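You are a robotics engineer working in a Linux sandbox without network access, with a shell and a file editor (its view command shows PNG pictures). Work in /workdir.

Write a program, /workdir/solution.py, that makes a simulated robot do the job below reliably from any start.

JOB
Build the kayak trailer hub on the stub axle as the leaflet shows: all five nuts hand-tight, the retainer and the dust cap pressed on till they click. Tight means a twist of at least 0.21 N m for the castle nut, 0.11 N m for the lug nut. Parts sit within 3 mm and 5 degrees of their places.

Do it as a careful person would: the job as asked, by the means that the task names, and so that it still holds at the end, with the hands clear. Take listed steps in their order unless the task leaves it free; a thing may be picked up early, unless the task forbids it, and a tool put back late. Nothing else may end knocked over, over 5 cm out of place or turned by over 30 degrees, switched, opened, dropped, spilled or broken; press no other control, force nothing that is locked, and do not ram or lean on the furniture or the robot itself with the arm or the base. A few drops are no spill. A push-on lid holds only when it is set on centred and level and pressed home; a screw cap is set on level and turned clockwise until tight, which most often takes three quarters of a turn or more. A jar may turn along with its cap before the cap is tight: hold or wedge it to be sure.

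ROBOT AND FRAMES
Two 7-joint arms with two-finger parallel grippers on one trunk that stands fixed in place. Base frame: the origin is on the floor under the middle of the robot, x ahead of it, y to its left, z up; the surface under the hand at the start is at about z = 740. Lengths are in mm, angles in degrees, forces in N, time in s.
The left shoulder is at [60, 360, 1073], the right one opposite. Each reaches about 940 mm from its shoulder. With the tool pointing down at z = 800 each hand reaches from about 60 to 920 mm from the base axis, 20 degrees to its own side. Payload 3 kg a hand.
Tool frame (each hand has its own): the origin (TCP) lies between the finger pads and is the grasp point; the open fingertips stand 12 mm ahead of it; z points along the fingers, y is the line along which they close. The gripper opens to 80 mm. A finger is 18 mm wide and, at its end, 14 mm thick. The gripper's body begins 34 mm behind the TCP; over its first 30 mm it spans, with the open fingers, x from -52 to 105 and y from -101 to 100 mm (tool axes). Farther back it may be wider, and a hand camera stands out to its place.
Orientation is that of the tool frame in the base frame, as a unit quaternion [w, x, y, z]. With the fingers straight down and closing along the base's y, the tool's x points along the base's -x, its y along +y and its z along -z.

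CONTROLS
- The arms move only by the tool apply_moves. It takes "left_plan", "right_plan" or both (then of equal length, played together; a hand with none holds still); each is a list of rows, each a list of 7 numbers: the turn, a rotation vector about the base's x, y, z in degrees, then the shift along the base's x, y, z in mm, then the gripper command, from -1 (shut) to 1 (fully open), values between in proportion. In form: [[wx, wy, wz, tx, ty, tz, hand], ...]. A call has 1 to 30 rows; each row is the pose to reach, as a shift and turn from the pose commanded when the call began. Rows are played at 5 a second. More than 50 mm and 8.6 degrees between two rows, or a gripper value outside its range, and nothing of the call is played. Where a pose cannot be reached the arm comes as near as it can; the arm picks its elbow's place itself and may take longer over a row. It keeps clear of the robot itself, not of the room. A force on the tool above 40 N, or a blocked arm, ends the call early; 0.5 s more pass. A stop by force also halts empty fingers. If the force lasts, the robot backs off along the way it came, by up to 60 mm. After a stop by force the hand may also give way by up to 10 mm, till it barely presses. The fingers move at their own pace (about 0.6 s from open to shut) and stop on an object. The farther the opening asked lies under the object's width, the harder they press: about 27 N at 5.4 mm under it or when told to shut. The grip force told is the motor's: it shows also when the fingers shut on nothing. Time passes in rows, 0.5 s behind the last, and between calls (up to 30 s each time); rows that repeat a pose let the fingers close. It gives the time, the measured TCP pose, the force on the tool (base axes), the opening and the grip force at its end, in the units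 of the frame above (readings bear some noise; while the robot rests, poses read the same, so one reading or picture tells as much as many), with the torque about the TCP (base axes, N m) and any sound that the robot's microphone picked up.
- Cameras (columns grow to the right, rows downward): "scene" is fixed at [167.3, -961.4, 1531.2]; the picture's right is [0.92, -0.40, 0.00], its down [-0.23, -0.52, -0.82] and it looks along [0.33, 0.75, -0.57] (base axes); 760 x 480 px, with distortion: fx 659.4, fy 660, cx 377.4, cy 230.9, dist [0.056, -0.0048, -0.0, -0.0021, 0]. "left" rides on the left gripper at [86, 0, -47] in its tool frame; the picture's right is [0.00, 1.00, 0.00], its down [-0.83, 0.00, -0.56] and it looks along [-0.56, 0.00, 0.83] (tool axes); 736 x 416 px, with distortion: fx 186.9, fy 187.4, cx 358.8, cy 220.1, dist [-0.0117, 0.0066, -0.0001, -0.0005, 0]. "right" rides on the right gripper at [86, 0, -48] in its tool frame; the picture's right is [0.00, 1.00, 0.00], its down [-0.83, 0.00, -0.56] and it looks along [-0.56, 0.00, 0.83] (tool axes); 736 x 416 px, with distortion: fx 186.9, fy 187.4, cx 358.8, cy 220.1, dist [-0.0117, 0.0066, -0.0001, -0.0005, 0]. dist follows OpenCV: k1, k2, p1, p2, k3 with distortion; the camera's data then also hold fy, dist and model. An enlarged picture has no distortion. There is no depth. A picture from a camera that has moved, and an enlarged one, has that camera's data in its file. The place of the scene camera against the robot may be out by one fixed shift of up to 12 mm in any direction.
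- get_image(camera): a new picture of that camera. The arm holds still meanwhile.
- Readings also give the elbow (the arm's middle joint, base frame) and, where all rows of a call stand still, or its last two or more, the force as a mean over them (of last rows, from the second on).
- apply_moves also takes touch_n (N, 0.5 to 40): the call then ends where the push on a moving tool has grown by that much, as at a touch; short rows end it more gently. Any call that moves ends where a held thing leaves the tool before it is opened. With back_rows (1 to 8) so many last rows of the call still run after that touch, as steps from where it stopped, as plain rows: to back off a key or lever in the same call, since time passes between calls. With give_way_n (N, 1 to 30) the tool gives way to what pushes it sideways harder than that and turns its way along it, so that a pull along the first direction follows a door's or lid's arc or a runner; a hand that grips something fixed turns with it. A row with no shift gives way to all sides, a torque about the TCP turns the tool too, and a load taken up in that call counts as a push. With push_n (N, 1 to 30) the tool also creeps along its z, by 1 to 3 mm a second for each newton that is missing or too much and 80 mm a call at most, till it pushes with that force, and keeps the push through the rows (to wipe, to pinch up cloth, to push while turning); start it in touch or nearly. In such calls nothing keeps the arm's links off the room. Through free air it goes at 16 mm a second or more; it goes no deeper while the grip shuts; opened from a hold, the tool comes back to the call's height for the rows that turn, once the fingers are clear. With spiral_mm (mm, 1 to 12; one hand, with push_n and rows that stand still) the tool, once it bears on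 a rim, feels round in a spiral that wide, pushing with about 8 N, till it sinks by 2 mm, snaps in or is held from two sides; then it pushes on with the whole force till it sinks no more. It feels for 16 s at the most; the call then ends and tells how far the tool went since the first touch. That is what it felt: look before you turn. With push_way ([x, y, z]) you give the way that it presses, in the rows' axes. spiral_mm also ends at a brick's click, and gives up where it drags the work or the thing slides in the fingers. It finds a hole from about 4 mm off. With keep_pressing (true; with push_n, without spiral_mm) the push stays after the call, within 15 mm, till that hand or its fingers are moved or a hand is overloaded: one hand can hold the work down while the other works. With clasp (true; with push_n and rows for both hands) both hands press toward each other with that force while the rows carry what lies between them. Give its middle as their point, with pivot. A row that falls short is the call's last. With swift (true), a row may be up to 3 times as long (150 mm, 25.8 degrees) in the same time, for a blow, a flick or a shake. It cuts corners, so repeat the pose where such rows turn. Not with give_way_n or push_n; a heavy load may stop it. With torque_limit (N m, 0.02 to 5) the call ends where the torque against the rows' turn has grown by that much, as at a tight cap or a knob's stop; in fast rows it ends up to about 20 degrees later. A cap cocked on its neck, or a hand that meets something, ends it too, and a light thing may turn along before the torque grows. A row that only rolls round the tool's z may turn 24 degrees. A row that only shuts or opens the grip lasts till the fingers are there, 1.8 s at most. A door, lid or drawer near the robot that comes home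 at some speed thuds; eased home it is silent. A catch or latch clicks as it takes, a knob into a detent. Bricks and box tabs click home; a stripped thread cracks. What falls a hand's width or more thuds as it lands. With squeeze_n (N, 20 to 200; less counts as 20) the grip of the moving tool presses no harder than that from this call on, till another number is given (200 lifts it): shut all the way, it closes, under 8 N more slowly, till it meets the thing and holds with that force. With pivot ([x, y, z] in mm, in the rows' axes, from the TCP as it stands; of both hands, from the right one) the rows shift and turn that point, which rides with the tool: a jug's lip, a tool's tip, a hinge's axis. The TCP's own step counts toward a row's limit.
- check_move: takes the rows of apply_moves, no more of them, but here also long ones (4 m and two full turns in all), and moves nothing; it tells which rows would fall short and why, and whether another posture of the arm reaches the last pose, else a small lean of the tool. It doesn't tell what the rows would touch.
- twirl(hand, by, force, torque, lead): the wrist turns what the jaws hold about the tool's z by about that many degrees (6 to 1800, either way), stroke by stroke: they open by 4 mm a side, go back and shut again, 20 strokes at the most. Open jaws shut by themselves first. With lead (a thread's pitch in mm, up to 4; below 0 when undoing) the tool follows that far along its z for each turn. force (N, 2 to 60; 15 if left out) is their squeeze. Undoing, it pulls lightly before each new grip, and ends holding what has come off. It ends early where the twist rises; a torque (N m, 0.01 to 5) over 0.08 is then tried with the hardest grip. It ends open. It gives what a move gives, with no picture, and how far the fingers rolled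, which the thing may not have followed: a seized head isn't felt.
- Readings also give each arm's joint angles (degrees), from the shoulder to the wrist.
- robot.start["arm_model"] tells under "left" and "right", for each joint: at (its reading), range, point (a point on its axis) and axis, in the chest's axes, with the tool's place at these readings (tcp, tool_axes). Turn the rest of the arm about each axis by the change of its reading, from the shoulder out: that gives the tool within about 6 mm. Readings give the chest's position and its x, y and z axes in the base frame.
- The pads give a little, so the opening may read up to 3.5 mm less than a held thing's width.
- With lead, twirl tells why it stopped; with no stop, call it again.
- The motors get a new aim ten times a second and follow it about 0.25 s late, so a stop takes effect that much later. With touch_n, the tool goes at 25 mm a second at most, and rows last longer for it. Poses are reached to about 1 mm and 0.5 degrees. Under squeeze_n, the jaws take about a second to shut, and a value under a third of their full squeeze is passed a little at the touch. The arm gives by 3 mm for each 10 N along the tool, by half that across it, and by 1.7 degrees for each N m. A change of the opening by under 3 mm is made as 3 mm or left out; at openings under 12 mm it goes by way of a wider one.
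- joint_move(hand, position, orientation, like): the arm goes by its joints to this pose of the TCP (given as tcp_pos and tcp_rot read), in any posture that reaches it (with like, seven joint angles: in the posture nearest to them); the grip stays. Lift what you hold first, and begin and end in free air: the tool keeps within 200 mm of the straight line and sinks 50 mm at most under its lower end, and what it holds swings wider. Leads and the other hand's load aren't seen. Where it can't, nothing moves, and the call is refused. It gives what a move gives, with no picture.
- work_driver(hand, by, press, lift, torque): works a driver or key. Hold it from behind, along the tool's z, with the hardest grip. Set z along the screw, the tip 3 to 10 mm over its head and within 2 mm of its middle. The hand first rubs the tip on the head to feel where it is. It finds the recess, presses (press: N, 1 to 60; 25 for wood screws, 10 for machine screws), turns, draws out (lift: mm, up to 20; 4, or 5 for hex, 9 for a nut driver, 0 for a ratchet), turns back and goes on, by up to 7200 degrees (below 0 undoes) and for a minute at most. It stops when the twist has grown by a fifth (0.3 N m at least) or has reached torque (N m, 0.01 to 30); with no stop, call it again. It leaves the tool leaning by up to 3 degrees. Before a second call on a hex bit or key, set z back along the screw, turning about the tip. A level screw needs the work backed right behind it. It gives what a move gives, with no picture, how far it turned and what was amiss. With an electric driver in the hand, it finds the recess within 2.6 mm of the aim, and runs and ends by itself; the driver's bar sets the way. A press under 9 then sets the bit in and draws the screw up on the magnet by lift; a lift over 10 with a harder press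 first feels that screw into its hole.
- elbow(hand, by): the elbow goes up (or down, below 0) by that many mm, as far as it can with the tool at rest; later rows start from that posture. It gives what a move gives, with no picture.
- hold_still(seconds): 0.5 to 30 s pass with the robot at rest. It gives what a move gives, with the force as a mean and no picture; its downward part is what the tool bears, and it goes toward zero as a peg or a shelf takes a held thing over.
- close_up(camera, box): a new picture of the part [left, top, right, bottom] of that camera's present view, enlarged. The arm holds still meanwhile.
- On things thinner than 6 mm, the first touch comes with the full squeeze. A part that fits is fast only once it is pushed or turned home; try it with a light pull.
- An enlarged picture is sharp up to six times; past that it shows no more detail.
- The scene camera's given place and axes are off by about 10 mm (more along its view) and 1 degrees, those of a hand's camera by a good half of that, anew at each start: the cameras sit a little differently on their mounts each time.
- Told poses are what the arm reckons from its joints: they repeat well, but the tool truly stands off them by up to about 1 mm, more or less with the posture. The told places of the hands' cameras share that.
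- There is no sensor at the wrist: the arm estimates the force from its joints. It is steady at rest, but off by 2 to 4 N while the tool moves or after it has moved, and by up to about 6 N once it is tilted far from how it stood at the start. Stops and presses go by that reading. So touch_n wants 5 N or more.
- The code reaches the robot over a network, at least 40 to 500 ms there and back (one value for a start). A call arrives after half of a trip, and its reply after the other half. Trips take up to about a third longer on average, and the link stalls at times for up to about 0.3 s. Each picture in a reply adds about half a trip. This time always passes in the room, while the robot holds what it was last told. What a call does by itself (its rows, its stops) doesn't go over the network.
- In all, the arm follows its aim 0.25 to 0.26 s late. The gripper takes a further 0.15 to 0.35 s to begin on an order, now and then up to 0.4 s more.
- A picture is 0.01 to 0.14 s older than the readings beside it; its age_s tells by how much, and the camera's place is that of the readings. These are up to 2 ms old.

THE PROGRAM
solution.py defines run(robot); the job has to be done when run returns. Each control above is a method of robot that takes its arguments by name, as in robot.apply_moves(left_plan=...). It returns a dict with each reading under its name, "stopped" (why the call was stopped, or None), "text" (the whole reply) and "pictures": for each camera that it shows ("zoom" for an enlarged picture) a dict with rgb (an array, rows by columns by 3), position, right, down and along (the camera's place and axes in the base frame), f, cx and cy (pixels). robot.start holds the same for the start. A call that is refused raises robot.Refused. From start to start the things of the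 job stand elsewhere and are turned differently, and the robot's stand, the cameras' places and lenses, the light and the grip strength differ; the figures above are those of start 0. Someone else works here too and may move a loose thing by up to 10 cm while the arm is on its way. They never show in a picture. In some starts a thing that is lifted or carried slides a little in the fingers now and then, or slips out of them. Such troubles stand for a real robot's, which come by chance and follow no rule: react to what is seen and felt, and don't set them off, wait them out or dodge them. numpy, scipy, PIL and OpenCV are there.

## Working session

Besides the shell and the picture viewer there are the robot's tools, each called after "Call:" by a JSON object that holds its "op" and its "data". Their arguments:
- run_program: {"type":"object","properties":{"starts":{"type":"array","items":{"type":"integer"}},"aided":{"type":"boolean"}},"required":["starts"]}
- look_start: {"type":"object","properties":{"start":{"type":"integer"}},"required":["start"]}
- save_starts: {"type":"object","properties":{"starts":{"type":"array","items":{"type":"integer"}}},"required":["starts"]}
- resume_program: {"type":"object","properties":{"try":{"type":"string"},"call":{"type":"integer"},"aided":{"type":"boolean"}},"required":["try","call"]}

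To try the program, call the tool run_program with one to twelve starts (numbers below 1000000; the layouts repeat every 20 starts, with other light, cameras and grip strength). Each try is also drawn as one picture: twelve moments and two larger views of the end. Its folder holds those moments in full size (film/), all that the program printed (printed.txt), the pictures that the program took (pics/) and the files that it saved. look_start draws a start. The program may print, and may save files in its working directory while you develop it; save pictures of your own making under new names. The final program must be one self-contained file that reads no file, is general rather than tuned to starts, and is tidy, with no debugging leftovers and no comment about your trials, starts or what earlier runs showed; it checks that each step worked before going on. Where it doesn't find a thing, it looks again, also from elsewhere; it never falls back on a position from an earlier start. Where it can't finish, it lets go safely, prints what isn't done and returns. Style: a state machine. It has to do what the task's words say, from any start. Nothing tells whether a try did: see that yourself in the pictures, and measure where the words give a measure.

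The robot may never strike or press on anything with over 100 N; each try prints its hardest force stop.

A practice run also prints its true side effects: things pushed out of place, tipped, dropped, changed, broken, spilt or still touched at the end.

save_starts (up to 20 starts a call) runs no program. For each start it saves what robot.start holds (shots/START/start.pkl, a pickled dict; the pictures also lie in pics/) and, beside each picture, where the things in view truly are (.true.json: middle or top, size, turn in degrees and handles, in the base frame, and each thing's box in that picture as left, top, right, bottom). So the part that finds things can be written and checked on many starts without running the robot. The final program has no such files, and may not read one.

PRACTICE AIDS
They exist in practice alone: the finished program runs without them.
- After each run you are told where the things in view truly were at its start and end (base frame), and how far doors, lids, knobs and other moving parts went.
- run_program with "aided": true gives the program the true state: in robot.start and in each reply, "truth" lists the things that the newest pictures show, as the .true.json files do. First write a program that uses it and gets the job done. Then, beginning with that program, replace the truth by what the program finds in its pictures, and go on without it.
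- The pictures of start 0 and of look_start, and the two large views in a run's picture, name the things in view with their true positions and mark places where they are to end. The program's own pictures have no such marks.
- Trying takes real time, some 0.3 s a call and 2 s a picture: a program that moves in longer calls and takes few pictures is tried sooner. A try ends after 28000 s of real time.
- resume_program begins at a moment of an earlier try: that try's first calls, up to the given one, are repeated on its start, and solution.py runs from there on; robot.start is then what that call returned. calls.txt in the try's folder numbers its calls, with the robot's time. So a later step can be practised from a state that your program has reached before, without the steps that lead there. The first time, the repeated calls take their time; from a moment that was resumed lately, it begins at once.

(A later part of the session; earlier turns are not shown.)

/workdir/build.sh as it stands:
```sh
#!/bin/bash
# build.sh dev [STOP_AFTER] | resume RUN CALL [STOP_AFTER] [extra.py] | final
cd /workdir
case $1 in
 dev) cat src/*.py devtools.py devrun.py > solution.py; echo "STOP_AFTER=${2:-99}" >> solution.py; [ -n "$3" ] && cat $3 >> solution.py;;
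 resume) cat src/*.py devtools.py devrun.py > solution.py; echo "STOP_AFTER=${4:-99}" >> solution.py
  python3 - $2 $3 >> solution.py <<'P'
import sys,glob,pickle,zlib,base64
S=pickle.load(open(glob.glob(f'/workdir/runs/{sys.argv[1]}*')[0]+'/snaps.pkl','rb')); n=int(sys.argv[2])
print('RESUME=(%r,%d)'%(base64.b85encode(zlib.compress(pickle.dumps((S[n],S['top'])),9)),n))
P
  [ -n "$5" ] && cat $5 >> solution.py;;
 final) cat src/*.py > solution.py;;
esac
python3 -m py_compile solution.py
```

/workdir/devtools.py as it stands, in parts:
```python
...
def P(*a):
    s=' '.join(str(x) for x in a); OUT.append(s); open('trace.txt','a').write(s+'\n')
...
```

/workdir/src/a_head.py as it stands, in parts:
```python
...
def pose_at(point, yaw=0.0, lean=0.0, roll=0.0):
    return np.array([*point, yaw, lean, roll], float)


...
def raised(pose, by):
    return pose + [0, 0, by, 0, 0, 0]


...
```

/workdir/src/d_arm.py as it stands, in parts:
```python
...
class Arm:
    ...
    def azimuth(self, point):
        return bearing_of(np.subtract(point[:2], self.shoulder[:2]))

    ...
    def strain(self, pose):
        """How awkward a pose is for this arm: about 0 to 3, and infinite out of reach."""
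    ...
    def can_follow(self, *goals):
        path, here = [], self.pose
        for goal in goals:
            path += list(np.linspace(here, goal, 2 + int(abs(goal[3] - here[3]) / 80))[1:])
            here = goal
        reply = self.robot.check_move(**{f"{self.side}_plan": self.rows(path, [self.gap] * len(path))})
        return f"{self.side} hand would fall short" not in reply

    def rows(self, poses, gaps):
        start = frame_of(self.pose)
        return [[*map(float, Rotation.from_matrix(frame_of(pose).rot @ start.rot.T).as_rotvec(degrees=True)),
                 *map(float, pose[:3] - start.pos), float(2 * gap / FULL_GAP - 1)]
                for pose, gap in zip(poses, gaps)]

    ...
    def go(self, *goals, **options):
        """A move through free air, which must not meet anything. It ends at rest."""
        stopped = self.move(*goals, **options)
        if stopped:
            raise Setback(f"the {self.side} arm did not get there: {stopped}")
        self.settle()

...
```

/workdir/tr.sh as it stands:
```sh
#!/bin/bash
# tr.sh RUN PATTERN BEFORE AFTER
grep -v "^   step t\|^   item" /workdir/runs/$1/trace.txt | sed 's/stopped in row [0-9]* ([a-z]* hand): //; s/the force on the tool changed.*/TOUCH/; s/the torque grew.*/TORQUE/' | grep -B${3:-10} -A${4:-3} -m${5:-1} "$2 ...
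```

```bash
cd /workdir && ./tr.sh 034_start2 SETBACK 26 1; echo ...; grep -v "^   step" runs/034_start2/trace.txt | grep -A8 "^MOUNT.*inner" | grep "held\|trim" | cut -c1-120; echo; grep "CHOOSE lug\|cannot\|SETBACK" runs/034_start3/trace.txt | cut -c1-130 | head -40
```

```text
SECURE call 151 t 225.6 grease seal
   fit 39 inspect grease seal [650.13  99.5  775.45] tilt 9.1 yaw 0.8 score 0.94
   inspect grease seal high 3.66 off [ 0.14 -0.26]
      TRUE grease seal [649.0, 100.0, 780.0] yaw -24.0 tilt 9 [772.0, 789.0]
CHOOSE inner bearing left [459. 338. 753.  -0.   0.   0.] cost 0.9 put None cpu 0.0 [ 29.  26.  -6. 105.   3.  49.  22.]
FETCH call 155 t 228.4 inner bearing
   fit 40 pick inner bearing [457.31 338.97 740.03] tilt 0.1 yaw -0.0 score 0.81
   fit 41 in_hand inner bearing [457.   339.63 761.66] tilt 0.0 yaw 0.0 score 0.75
   held [ 0.31  0.21 13.44] [-0.1  0.1] gap 45.1
MOUNT call 167 t 247.3 inner bearing
   fit 42 in_hand inner bearing [649.73  99.82 912.92] tilt 0.1 yaw 0.0 score 0.73
   held [ 0.28  0.19 13.48] [-0.1  0.1] gap 45.1
   trim [0.33 0.04 0.14 0.14 0.11 0.11] [ 31.  29.  -8. 105.   5.  46.  20.]
   play t 267.2 p [650.5, 99.4, 854.9] yaw 0.0 F [-1.8, -2.1, 0.2] T [0.19, -0.29, 0.05] gap 45.1  TOUCH
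   play t 271.9 p [650.6, 99.6, 856.7] yaw 0.0 F [0.5, -2.1, -3.5] T [0.13, -0.12, -0.18] gap 45.1  TOUCH
   play t 275.8 p [650.1, 100.4, 856.6] yaw -0.6 F [1.6, -2.5, -7.4] T [0.06, -0.14, 0.07] gap 45.1  TOUCH
   play t 280.0 p [650.4, 100.0, 856.0] yaw 0.0 F [-1.5, 1.3, 0.5] T [-0.21, -0.14, -0.07] gap 45.1  TOUCH
   play t 284.3 p [649.4, 99.9, 855.8] yaw 0.0 F [0.1, -0.8, -1.4] T [0.13, -0.17, 0.09] gap 45.1  TOUCH
   play t 288.4 p [650.4, 99.3, 856.0] yaw 0.0 F [-0.7, 1.8, 0.3] T [-0.06, -0.23, -0.19] gap 45.1  TOUCH
   play t 292.4 p [650.4, 99.5, 855.1] yaw -0.1 F [0.5, 0.7, -2.2] T [0.0, -0.26, -0.15] gap 45.1  TOUCH
   play t 296.5 p [650.6, 99.8, 855.9] yaw -0.6 F [-0.9, -0.3, 0.1] T [0.04, -0.19, 0.0] gap 45.1  TOUCH
   play t 300.7 p [650.1, 100.5, 855.9] yaw -0.2 F [2.7, -1.3, -6.1] T [0.05, -0.03, -0.07] gap 45.1  TOUCH
   play t 304.7 p [649.5, 99.9, 858.5] yaw -0.3 F [-1.1, -1.6, 1.1] T [0.13, -0.17, -0.08] gap 45.1  TOUCH
   play t 309.8 p [650.0, 99.3, 855.4] yaw 0.2 F [0.6, -0.3, 0.1] T [0.0, -0.02, 0.04] gap 45.1  TOUCH
   play t 313.9 p [650.1, 99.4, 855.9] yaw 0.2 F [1.8, 0.7, -1.6] T [0.0, -0.29, -0.09] gap 45.1  TOUCH
   play t 317.9 p [650.1, 99.4, 855.7] yaw -0.2 F [1.7, 1.1, -1.7] T [0.23, -0.28, 0.13] gap 45.1  TOUCH
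   SETBACK the inner bearing does not go onto the axle
      TRUE [([649.0, 98.0, 856.0], 0), ([479.0, 2.0, 747.0], 180)]
...
   held [ 0.28  0.19 13.48] [-0.1  0.1] gap 45.1
   trim [0.33 0.04 0.14 0.14 0.11 0.11] [ 31.  29.  -8. 105.   5.  46.  20.]
   held [ 0.41  0.02 13.49] [-0.1  0.4] gap 45.1
   trim [-0.1  -0.03  0.02  0.25  0.11 -0.11] [ 31.  29.  -8. 105.   5.  46.  20.]
   held [-0.34  0.02 13.52] [0.1 0.3] gap 45.1
   trim [-0.35 -0.54 -0.3   0.02  0.11  0.23] [ 31.  29.  -7. 106.   5.  46.  21.]
   held [ 0.66  0.2  13.85] [-0.1  0.1] gap 45.1
   trim [ 0.15  0.34 -0.03 -0.32  0.12  0.11] [ 30.  29.  -7. 105.   4.  46.  20.]
   held [ 0.    0.02 13.38] [-0.2  0.4] gap 45.1
   trim [ 0.01 -0.23 -0.17 -0.21  0.34 -0.23] [ 28.  29.  -5. 105.   4.  46.  21.]
   held [-0.77  0.2  13.04] [-0.3 -0.1] gap 45.1
   trim [-0.22  0.64 -0.23  0.02  0.11  0.34] [ 28.  29.  -4. 106.   2.  46.  22.]
   held [-0.62  0.03 13.45] [-0.3  0.3] gap 45.0
   trim [ 0.53  0.17 -0.63  0.14  0.23 -0.23] [ 26.  29.  -3. 106.   2.  46.  22.]
   trim [ 0.13 -0.47 -0.39  0.14 -0.34  0.  ] [ 26.  33.  -3. 106.   2.  40.  23.]

CHOOSE lug nut right [ 535. -275.  754.   57.    0.    0.] cost 0.2 put [ 530. -330.  755.    4.    0.    0.] cpu 0.2 [ 11.  11.  
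CHOOSE lug nut right [ 539. -329.  757.    4.   50.    0.] cost 0.8 put [ 614. -330.  768.    3.  -33.    0.] cpu 0.3 [  2.  20.  
CHOOSE lug nut right [ 620. -330.  762.   33.    0.    0.] cost 0.1 put None cpu 0.0 [  6.  31.  -3. 143.  -2. -27.   3.]
CHOOSE lug nut right [ 540. -174.  755.   82.  -20.    0.] cost 3.2 put [ 588. -360.  756.   -0.  -20.    0.] cpu 0.2 [ -2.  22.  
CHOOSE lug nut right [ 588. -350.  757.   89.   50.    0.] cost 1.9 put [ 614. -360.  768.    0.  -33.    0.] cpu 0.2 [ -1.  26.  
CHOOSE lug nut right [ 620. -360.  762.   30.    0.    0.] cost 0.1 put None cpu 0.0 [-23.  34.  28. 141.  29. -30. -33.]
CHOOSE lug nut left [463. 353. 757. -82.  50.   0.] cost 2.0 put [614. 330. 768.  -3. -33.   0.] cpu 0.3 [  5.  -6. -13. 124.  -2.
   cannot follow left [array([459., 379., 757.,  99.,  50.,   0.])]
CHOOSE lug nut left [461. 369. 754. -81.   0.   0.] cost 1.2 put [590. 330. 755.  -3.   0.   0.] cpu 0.2 [ 19.  21.  -2. 138. -52.
   cannot follow left [array([ 579.,  331.,  757., -183.,   50.,    0.])]
CHOOSE lug nut left [588. 330. 754.  -3.   0.   0.] cost 0.0 put [590. 330. 755.  -3.   0.   0.] cpu 0.2 [ 25.  28. -19. 130.  21.
   cannot follow left [array([ 579.,  331.,  757., -183.,   50.,    0.])]
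CHOOSE lug nut left [589. 330. 754.  -3.   0.   0.] cost 0.0 put [590. 330. 755.  -3.   0.   0.] cpu 0.2 [ 25.  28. -19. 130.  21.
   cannot follow left [array([ 579.,  331.,  757., -183.,   50.,    0.])]
CHOOSE lug nut left [589. 330. 754.  -3.   0.   0.] cost 0.0 put [590. 330. 755.  -3.   0.   0.] cpu 0.2 [ 25.  28. -19. 129.  21.
   cannot follow left [array([ 579.,  331.,  757., -184.,   50.,    0.])]
CHOOSE lug nut left [589. 330. 754.  -4.   0.   0.] cost 0.0 put [590. 330. 755.  -3.   0.   0.] cpu 0.2 [ 26.  28. -20. 129.  22.
   cannot follow left [array([ 579.,  331.,  757., -184.,   50.,    0.])]
CHOOSE lug nut left [589. 330. 754.  -4.   0.   0.] cost 0.0 put [590. 330. 755.  -3.   0.   0.] cpu 0.2 [ 25.  28. -20. 129.  22.
   cannot follow left [array([ 579.,  331.,  757., -183.,   50.,    0.])]
CHOOSE lug nut left [589. 330. 754.  -3.   0.   0.] cost 0.0 put [590. 330. 755.  -3.   0.   0.] cpu 0.2 [ 25.  28. -20. 130.  22.
   cannot follow left [array([ 579.,  331.,  757., -183.,   50.,    0.])]
CHOOSE lug nut left [589. 330. 754.  -3.   0.   0.] cost 0.0 put [590. 330. 755.  -3.   0.   0.] cpu 0.2 [ 25.  28. -20. 129.  22.
   cannot follow left [array([ 579.,  331.,  757., -184.,   50.,    0.])]
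CHOOSE lug nut left [589. 330. 754.  -4.   0.   0.] cost 0.0 put [590. 330. 755.  -3.   0.   0.] cpu 0.2 [ 25.  28. -20. 129.  22.
   cannot follow left [array([ 579.,  331.,  757., -183.,   50.,    0.])]
CHOOSE lug nut left [589. 330. 754.  -3.   0.   0.] cost 0.0 put [590. 330. 755.  -3.   0.   0.] cpu 0.2 [ 26.  28. -20. 130.  22.
   cannot follow left [array([ 579.,  331.,  757., -183.,   50.,    0.])]
CHOOSE lug nut left [588. 330. 754.  -3.   0.   0.] cost 0.0 put [590. 330. 755.  -3.   0.   0.] cpu 0.2 [ 27.  29. -21. 129.  23.
   cannot follow left [array([ 579.,  331.,  757., -183.,   50.,    0.])]
CHOOSE lug nut left [589. 330. 754.  -3.   0.   0.] cost 0.0 put [590. 330. 755.  -3.   0.   0.] cpu 0.2 [ 27.  29. -21. 129.  23.
   cannot follow left [array([ 579.,  331.,  757., -183.,   50.,    0.])]
CHOOSE lug nut left [589. 330. 754.  -3.   0.   0.] cost 0.0 put [590. 330. 755.  -3.   0.   0.] cpu 0.2 [ 27.  28. -22. 129.  24.
   cannot follow left [array([ 579.,  331.,  757., -184.,   50.,    0.])]
CHOOSE lug nut left [588. 330. 754.  -4.   0.   0.] cost 0.0 put [590. 330. 755.  -3.   0.   0.] cpu 0.2 [ 27.  28. -22. 129.  24.
   cannot follow left [array([ 579.,  331.,  757., -183.,   50.,    0.])]
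CHOOSE lug nut left [589. 330. 754.  -3.   0.   0.] cost 0.0 put [590. 330. 755.  -3.   0.   0.] cpu 0.2 [ 27.  28. -21. 129.  24.
   cannot follow left [array([ 579.,  331.,  757., -184.,   50.,    0.])]
CHOOSE lug nut left [589. 330. 754.  -4.   0.   0.] cost 0.0 put [590. 330. 755.  -3.   0.   0.] cpu 0.2 [ 28.  29. -22. 129.  25.
   cannot follow left [array([ 579.,  331.,  757., -183.,   50.,    0.])]
```

```bash
cd /workdir && ./tr.sh 034_start1 SETBACK 7 9 2 | cut -c1-150; for s in 0 1 2 3 4 5; do grep -h "cannot" runs/034_start$s/trace.txt | cut -c1-140 | sort | uniq -c | head -5; done; grep -h "untwist" runs/034_*/trace.txt | wc -l
```

```text
CHOOSE lug nut right [ 540. -238.  757.   15.   50.    0.] cost 0.8 put [ 584. -212.  768.   16.  -33.    0.] cpu 0.3 [  8.  22.   6. 139.  -7.  19.  
FETCH call 482 t 723.2 lug nut
   fit 85 pick lug nut [ 538.78 -236.77  749.76] tilt 90.0 yaw 103.3 score 0.69
   fit 86 in_hand lug nut [ 515.11 -243.02  771.74] tilt 90.0 yaw 102.5 score 0.75
   held [10.26 -0.38 24.1 ] [-36.8   0.6] gap 20.9
SET_DOWN call 494 t 742.1 lug nut
   play t 744.4 p [547.8, -232.5, 816.4] yaw 14.8 F [-3.8, 1.7, 2.3] T [0.12, -0.14, 0.13] gap 0.0  the held thing left the tool; the commanded pose i
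   SETBACK the right arm did not get there: the held thing left the tool; the commanded pose is now the measured one
      TRUE [([600.0, 50.0, 863.0], 0), ([600.0, 50.0, 868.0], 0), ([474.0, 341.0, 749.0], 90), ([704.0, 263.0, 749.0], 90), ([545.0, -223.0, 750.0], 9
RECOVER call 496 t 744.4 lug nut
CHOOSE lug nut right [ 521. -157.  757.   24.   50.    0.] cost 2.3 put [ 584. -152.  768.   22.  -33.    0.] cpu 0.3 [ 14.   4.  13. 120.   8.  74.  
FETCH call 510 t 760.7 lug nut
   fit 89 pick lug nut [ 520.32 -158.22  749.94] tilt 90.0 yaw 139.3 score 0.73
   fit 90 in_hand lug nut [ 498.19 -168.27  771.94] tilt 89.7 yaw 86.4 score 0.72
   held [10.76 -0.3  23.79] [-36.6   0.3] gap 21.0
SET_DOWN call 522 t 780.5 lug nut
   fit 91 in_hand lug nut [ 587.35 -150.72  766.6 ] tilt 7.7 yaw 22.5 score 0.68
--
CHOOSE lug nut right [ 589. -210.  762.  -14.    0.    0.] cost 0.1 put None cpu 0.0 [ 10.  30.   8. 145.   8. -29.  -9.]
FETCH call 661 t 1055.6 lug nut
   fit 103 pick lug nut [ 586.84 -210.19  740.66] tilt 0.0 yaw 15.8 score 0.62
   fit 104 in_hand lug nut [ 586.26 -210.19  762.59] tilt 0.8 yaw 15.9 score 0.72
   held [ 1.24 -0.11 21.11] [ 0.8 -0.2] gap 18.6
MOUNT call 673 t 1073.2 lug nut
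   play t 1075.9 p [589.7, -198.7, 917.0] yaw -6.2 F [-2.1, -0.3, 1.0] T [0.01, -0.15, -0.04] gap 0.0 thud the held thing left the tool; the commanded
   SETBACK the right arm did not get there: the held thing left the tool; the commanded pose is now the measured one
      TRUE [([600.0, 50.0, 863.0], 0), ([600.0, 50.0, 868.0], 0), ([474.0, 341.0, 749.0], 90), ([704.0, 263.0, 749.0], 90), ([587.0, -209.0, 755.0], 0
RECOVER call 675 t 1075.9 lug nut
CHOOSE lug nut right [ 587. -208.  762.  -14.    0.    0.] cost 0.1 put None cpu 0.0 [ 53.  23. -35.  98.  18.  79.  12.]
FETCH call 688 t 1090.6 lug nut
   fit 107 pick lug nut [ 586.88 -208.87  740.8 ] tilt 0.0 yaw 16.5 score 0.64
   fit 108 in_hand lug nut [ 586.86 -208.5   762.04] tilt 0.1 yaw 17.5 score 0.69
   held [ 0.6  -0.19 21.66] [ 0.1 -0. ] gap 18.6
MOUNT call 700 t 1109.4 lug nut
   fit 109 sight_hub hub [599.75  49.52 770.21] tilt 0.1 yaw -0.6 score 0.65
     12    cannot follow left [array([ 579.,  272.,  757., -190.,   50.,    0.])]
      1    cannot follow left [array([ 493.,  197.,  757., -196.,   50.,    0.])]
      1    cannot follow left [array([ 578.,  330.,  757., -183.,   50.,    0.])]
     17    cannot follow left [array([ 579.,  331.,  757., -183.,   50.,    0.])]
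      5    cannot follow left [array([ 579.,  331.,  757., -184.,   50.,    0.])]
      1    cannot follow left [array([459., 379., 757.,  99.,  50.,   0.])]
6
```

```bash
cd /workdir && cat > sumr.py <<'E'
import sys,glob,re,collections,numpy as np
D=collections.defaultdict(list); H=collections.defaultdict(list)
for d in sorted(sum((glob.glob(f'runs/{r}_*') for r in sys.argv[1:]),[])):
    try: L=open(d+'/trace.txt').read().split('\n')
    except: continue
    for l in L:
        m=re.match(r'   fit \d+ (\w+) (.*?) \[.*score (\S+)',l)
        if m: D[m[1],m[2]].append(float(m[3]))
        m=re.match(r'   inspect (.*) high (\S+) off',l)
        if m: H[m[1]].append(m[2])
for k in sorted(D): print(k,len(D[k]),np.sort(D[k])[:4],'med %.2f'%np.median(D[k]))
for k in H: print(k,' '.join(H[k]))
E
python3 sumr.py 034; grep -h "TORQUE\|torque grew" runs/034_start[015]/trace.txt | cut -c1-112 | head -42
```

```text
('gauge', 'Shape') 24 [0.47 0.54 0.58 0.59] med 0.68
('in_hand', 'castle nut') 14 [0.65 0.66 0.66 0.66] med 0.68
('in_hand', 'dust cap') 6 [0.79 0.83 0.83 0.85] med 0.84
('in_hand', 'grease seal') 12 [0.89 0.9  0.9  0.91] med 0.94
('in_hand', 'hub') 12 [0.68 0.69 0.7  0.7 ] med 0.71
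('in_hand', 'inner bearing') 30 [0.36 0.67 0.67 0.7 ] med 0.74
('in_hand', 'lug nut') 166 [0.35 0.45 0.53 0.55] med 0.68
('in_hand', 'outer bearing') 12 [0.66 0.68 0.7  0.7 ] med 0.73
('in_hand', 'retainer') 12 [0.83 0.83 0.84 0.84] med 0.89
('in_hand', 'washer') 14 [0.93 0.93 0.93 0.93] med 0.94
('inspect', 'castle nut') 10 [0.66 0.71 0.71 0.72] med 0.72
('inspect', 'dust cap') 6 [0.85 0.85 0.85 0.88] med 0.86
('inspect', 'grease seal') 6 [0.71 0.78 0.83 0.89] med 0.86
('inspect', 'hub') 6 [0.73 0.74 0.76 0.76] med 0.76
('inspect', 'inner bearing') 6 [0.48 0.74 0.76 0.82] med 0.79
('inspect', 'lug nut') 36 [0.63 0.63 0.65 0.66] med 0.71
('inspect', 'outer bearing') 6 [0.56 0.7  0.76 0.78] med 0.77
('inspect', 'retainer') 10 [0.83 0.83 0.84 0.85] med 0.86
('inspect', 'washer') 5 [0.8  0.82 0.84 0.85] med 0.84
('pick', 'castle nut') 7 [0.72 0.73 0.74 0.74] med 0.74
('pick', 'dust cap') 3 [0.91 0.91 0.96] med 0.91
('pick', 'grease seal') 6 [0.78 0.87 0.92 0.93] med 0.93
('pick', 'hub') 6 [0.72 0.72 0.72 0.73] med 0.72
('pick', 'inner bearing') 12 [0.63 0.71 0.77 0.79] med 0.80
('pick', 'lug nut') 86 [0.46 0.5  0.51 0.53] med 0.68
('pick', 'outer bearing') 7 [0.09 0.64 0.75 0.78] med 0.78
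('pick', 'retainer') 6 [0.84 0.85 0.87 0.88] med 0.88
('pick', 'washer') 7 [0.87 0.88 0.89 0.89] med 0.89
('sight_hub', 'hub') 91 [0.54 0.54 0.56 0.56] med 0.69
grease seal 2.59 4.3 3.66 4.04 3.6 3.41
inner bearing 2.42 4.56 3.72 3.9 -0.01 3.33
hub 1.16 1.27 2.36 2.52 2.36 1.38
outer bearing 8.66 8.55 0.65 10.32 None 1.4
washer 7.47 7.17 -0.22 7.43 0.95
castle nut 6.35 0.23 6.24 -0.09 6.44 0.41 6.37 0.25 6.21 0.02
retainer 1.25 -0.17 1.04 -0.16 0.96 -0.18 1.39 0.0 1.08 -0.12
lug nut 9.13 0.12 9.14 0.06 0.34 9.16 0.13 9.06 0.28 8.97 0.11 8.96 0.17 9.2 0.04 9.03 0.54 9.04 0.24 9.39 0.0 9.26 0.27 8.97 0.25 9.1 0.39 9.12 0.18 8.79 -0.13 9.05 0.18 9.25 0.27 None
dust cap 0.89 -0.34 0.62 -0.59 0.89 -0.32
   play t 542.4 p [650.1, -0.4, 872.3] yaw 48.0 F [1.1, 0.6, 0.3] T [-0.09, 0.14, -0.22] gap 29.6  stopped in ro
   play t 543.3 p [650.1, -0.4, 872.3] yaw 43.9 F [0.3, 0.9, 0.9] T [-0.06, 0.18, -0.13] gap 29.6  stopped in ro
   play t 544.2 p [650.1, -0.4, 872.2] yaw 40.6 F [0.1, 0.8, -0.8] T [-0.12, 0.19, -0.24] gap 29.6  stopped in r
   play t 1085.2 p [687.0, -34.7, 867.3] yaw 135.3 F [0.5, 0.1, 1.1] T [-0.28, 0.14, 0.28] gap 18.6  stopped in 
   play t 1110.2 p [687.6, -34.4, 863.4] yaw 135.9 F [-3.9, -2.4, 0.7] T [-0.08, 0.05, 0.07] gap 18.6  stopped i
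   play t 1348.2 p [612.9, 34.4, 865.4] yaw -46.8 F [0.9, -0.5, 1.7] T [0.06, -0.21, 0.2] gap 19.4  stopped in r
   play t 1598.9 p [685.2, 36.8, 866.3] yaw -134.7 F [1.2, -1.1, 1.0] T [0.02, -0.11, 0.14] gap 18.6  stopped in
   play t 612.5 p [600.3, 49.4, 871.9] yaw -38.9 F [-1.3, -0.3, 3.2] T [0.05, 0.14, 0.05] gap 29.5  stopped in r
   play t 613.6 p [600.4, 49.3, 871.9] yaw -40.1 F [-0.5, -0.5, 1.2] T [0.07, 0.25, -0.49] gap 29.5  stopped in 
   play t 614.7 p [600.5, 49.2, 871.9] yaw -41.2 F [-0.9, 0.3, 1.0] T [-0.03, 0.12, -0.37] gap 29.5  stopped in 
   play t 1010.7 p [563.6, 13.7, 865.9] yaw 42.8 F [-1.1, -1.2, 1.6] T [0.04, 0.16, 0.11] gap 18.6  stopped in r
   play t 1314.1 p [635.8, 13.0, 865.6] yaw 139.1 F [-1.5, 1.2, 0.2] T [0.06, 0.07, -0.41] gap 18.6  stopped in 
   play t 1315.4 p [635.6, 13.2, 865.6] yaw 133.1 F [-2.1, -0.3, 0.8] T [-0.11, -0.08, 0.1] gap 18.8  stopped in
   play t 1615.1 p [565.0, 87.1, 867.4] yaw -34.9 F [2.4, 1.5, -1.2] T [0.01, 0.28, -0.15] gap 18.5  stopped in 
   play t 1616.4 p [565.7, 87.1, 867.0] yaw -48.7 F [-0.6, 0.7, -1.3] T [-0.04, -0.16, 0.22] gap 18.6  stopped i
   play t 1617.6 p [565.9, 87.0, 866.9] yaw -51.4 F [2.6, 0.7, -1.2] T [0.06, 0.14, 0.16] gap 19.0  stopped in r
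   play t 2271.0 p [637.3, 85.0, 867.1] yaw -166.8 F [1.4, 2.2, 0.7] T [-0.23, 0.3, 0.1] gap 18.5  stopped in ro
   play t 2286.6 p [637.5, 84.7, 865.0] yaw -144.3 F [2.6, 2.6, -0.9] T [-0.18, 0.24, -0.1] gap 18.6  stopped in
   play t 2295.1 p [637.5, 84.6, 864.7] yaw -141.4 F [1.4, -0.2, -1.1] T [0.0, 0.11, 0.04] gap 19.0  stopped in 
   play t 2296.4 p [637.7, 84.6, 864.7] yaw -146.6 F [3.7, 3.2, -1.3] T [-0.17, 0.37, 0.31] gap 19.7  stopped in
   play t 618.7 p [600.0, -0.3, 872.2] yaw -18.6 F [-0.6, -1.2, 3.2] T [-0.04, 0.06, 0.07] gap 29.5  stopped in 
   play t 620.0 p [600.0, -0.2, 872.2] yaw -29.7 F [-1.9, -1.6, 1.0] T [0.22, -0.1, -0.45] gap 29.5  stopped in 
   play t 621.0 p [599.9, -0.2, 872.2] yaw -30.9 F [-0.5, -0.4, 0.7] T [-0.1, 0.13, -0.24] gap 29.5  stopped in 
   play t 946.0 p [564.9, 37.4, 866.1] yaw -47.8 F [-1.1, -0.2, -0.9] T [-0.07, -0.07, 0.06] gap 18.5  stopped i
   play t 947.0 p [565.0, 37.4, 866.1] yaw -47.8 F [-2.1, -1.2, 0.8] T [0.04, -0.16, 0.39] gap 18.5  stopped in 
   play t 948.0 p [565.1, 37.5, 866.1] yaw -49.0 F [-1.0, -0.7, -0.8] T [-0.09, 0.02, 0.39] gap 18.6  stopped in
   play t 1222.7 p [563.6, -35.5, 866.1] yaw 40.2 F [0.6, -1.4, -1.8] T [0.01, 0.06, 0.25] gap 18.6  stopped in 
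   play t 1478.0 p [636.8, 34.6, 866.0] yaw 42.5 F [1.6, -1.7, 0.6] T [0.0, 0.08, 0.16] gap 18.5  stopped in row
   play t 1479.1 p [636.9, 34.6, 866.0] yaw 40.5 F [-0.2, -1.4, 1.2] T [-0.07, -0.09, 0.23] gap 18.8  stopped in
```

```bash
cd /workdir && cat > x1.py <<'E'
def EXPERIMENT(b):
    B=b.bench; a=B.arms[0]
    P([j['range'] for j in b.robot.start['arm_model']['left']['joints']] if 'joints' in b.robot.start['arm_model']['left'] else b.robot.start['arm_model']['left'])
    a.go(pose_at([600,300,1000]))
    def chk(*goals):
        path, here = [], a.pose
        for goal in goals:
            path += list(np.linspace(here, goal, 2 + int(abs(goal[3] - here[3]) / 80))[1:]); here = goal
        r=b.robot.check_move(left_plan=a.rows(path,[80]*len(path))); return r
    for g in ([579,331,757,-183,50,0],[459,379,757,99,50,0],[545,161,754,-208,0,0]):
        g=np.array(g,float); r=chk(raised(g,100),g); P(g,r['text'][:420])
    for place in ([400,330],[579,331],[760,330],[600,50]):
        for lean in (0,50,-33):
            ok=[]
            for w in range(-160,161,20):
                g=pose_at([*place,760],0,lean); g[3]=a.azimuth(g)-45+w
                ok.append(('#' if a.can_follow.__wrapped__(a,raised(g,100),g) else '.') if 0 else ('#' if 'left hand would fall short' not in chk(raised(g,100),g) else '.')+('+' if np.isfinite(a.strain(g)) else '-'))
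            P(place,'%3d'%lean,' '.join(ok))
E
./build.sh dev 99 x1.py
```

```text
(no output)
```

Call:
{"op": "run_program", "data": {"starts": [0], "aided": true}}

```text
start 0: the program ran to its end; ended at 17 s after 213 calls; force stops 0; side effects: none; picture: runs/035_start0/film.png
truly, at the start (base frame, mm): grease seal middle [546.0, 26.0, 744.0], turned 7.0 degrees; taper bearing middle [715.0, 290.0, 748.0], turned 172.0 degrees; taper bearing middle [516.0, -139.0, 747.0], turned -81.0 degrees; alloy wheel hub middle [727.0, 133.0, 786.0], turned -176.0 degrees; spindle washer middle [788.0, -14.0, 760.0], turned -75.0 degrees; castle nut middle [607.0, -116.0, 749.0], turned 156.0 degrees; blue nut retainer middle [568.0, -327.0, 746.0], turned -53.0 degrees; lug nut middle [545.0, 162.0, 749.0], turned -27.0 degrees; lug nut middle [650.0, 409.0, 749.0], turned -144.0 degrees; lug nut middle [566.0, -250.0, 749.0], turned 76.0 degrees; lug nut middle [645.0, -245.0, 749.0], turned -25.0 degrees; dust cap middle [461.0, 14.0, 756.0], turned 127.0 degrees
truly, at the end (base frame, mm): grease seal middle [546.0, 26.0, 744.0], turned 7.0 degrees; taper bearing middle [715.0, 290.0, 748.0], turned 172.0 degrees; taper bearing middle [516.0, -139.0, 747.0], turned -81.0 degrees; alloy wheel hub middle [727.0, 133.0, 786.0], turned -176.0 degrees; spindle washer middle [788.0, -14.0, 760.0], turned -75.0 degrees; castle nut middle [607.0, -116.0, 749.0], turned 156.0 degrees; blue nut retainer middle [568.0, -327.0, 746.0], turned -53.0 degrees; lug nut middle [545.0, 162.0, 749.0], turned -27.0 degrees; lug nut middle [650.0, 409.0, 749.0], turned -144.0 degrees; lug nut middle [566.0, -250.0, 749.0], turned 76.0 degrees;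 lug nut middle [645.0, -245.0, 749.0], turned -25.0 degrees; dust cap middle [461.0, 14.0, 756.0], turned 127.0 degrees; washer stand middle [788.0, -14.0, 752.0], turned -75.0 degrees
step 0 calls 213 real 35 cpu 1
```

```bash
cd /workdir && cat runs/035_start0/trace.txt | cut -c1-600
```

```text
{'at': [14.57, 13.01, 5.14, 88.47, -1.19, 78.56, 19.8], 'range': [[-164.0, 164.0], [-99.0, 99.0], [-164.0, 164.0], [6.0, 174.0], [-164.0, 164.0], [-33.0, 179.0], [-209.0, 119.0]], 'point': [[60.0, 360.0, 0.0], [60.0, 360.0, 0.0], [128.9, 342.1, 307.9], [204.5, 314.8, 289.4], [574.6, 183.4, 294.2], [574.6, 183.4, 294.2], [657.4, 153.6, 187.2]], 'axis': [[0.0, 0.0, -1.0], [0.2515, 0.9679, 0.0], [-0.2179, 0.0566, -0.9743], [0.3349, 0.942, -0.0202], [-0.9222, 0.3321, 0.1981], [0.3389, 0.9408, 0.0003], [-0.0003, -0.0002, 1.0]], 'slides': [False, False, False, False, False, False, False], 'tcp': [65
[ 579.  331.  757. -183.   50.    0.] left hand would fall short: row 4 (row 4: joint 5 at its end (1 is at the shoulder); short by 8.0 mm and 0.0 degrees; no clear posture reaches the last pose from here; it does with the tool turned by [10.0, -1.0, 11.0] degrees about the base axes)
[459. 379. 757.  99.  50.   0.] every row is in reach
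[ 545.  161.  754. -208.    0.    0.] left hand would fall short: row 3, 4 (row 3: joint 7 at its end (1 is at the shoulder); short by 2.0 mm and 8.0 degrees; another posture of the arm reaches the last pose)
[400, 330]   0 #- .+ #+ #+ #+ #+ #+ #+ #+ #+ #+ #+ #+ #+ #+ #+ #-
[400, 330]  50 #- .+ #+ #+ #+ #+ #+ #+ #+ #+ #+ #+ #+ #+ #+ #+ #-
[400, 330] -33 #- .+ #+ #+ #+ #+ #+ #+ #+ #+ #+ #+ #+ #+ #+ #+ #-
[579, 331]   0 #- .+ #+ #+ #+ #+ #+ #+ #+ #+ #+ #+ #+ #+ #+ #+ #-
[579, 331]  50 #- #+ #+ #+ #+ #+ #+ #+ #+ #+ #+ #+ #+ #+ #+ #+ #-
[579, 331] -33 #- .+ #+ #+ #+ #+ #+ #+ #+ #+ #+ #+ #+ #+ #+ #+ #-
[760, 330]   0 .- .+ #+ #+ #+ #+ #+ #+ #+ #+ #+ #+ #+ #+ #+ #+ #-
[760, 330]  50 #- #+ #+ #+ #+ #+ #+ #- .- .- .- .- .- .- #+ #+ #-
[760, 330] -33 .- .- .- .- #+ #+ #+ #+ #+ #+ #+ #+ #+ #+ #+ #+ #-
[600, 50]   0 #- .+ .+ #+ #+ #+ #+ #+ #+ #+ #+ #+ #+ #+ #+ #+ #-
[600, 50]  50 #- #+ #+ #+ #+ #+ #+ #+ #+ #- .- .- #- #+ #+ #+ #-
[600, 50] -33 .- .+ .+ #+ #+ #+ #+ #+ #+ #+ #+ #+ #+ #+ #+ #+ #-
```

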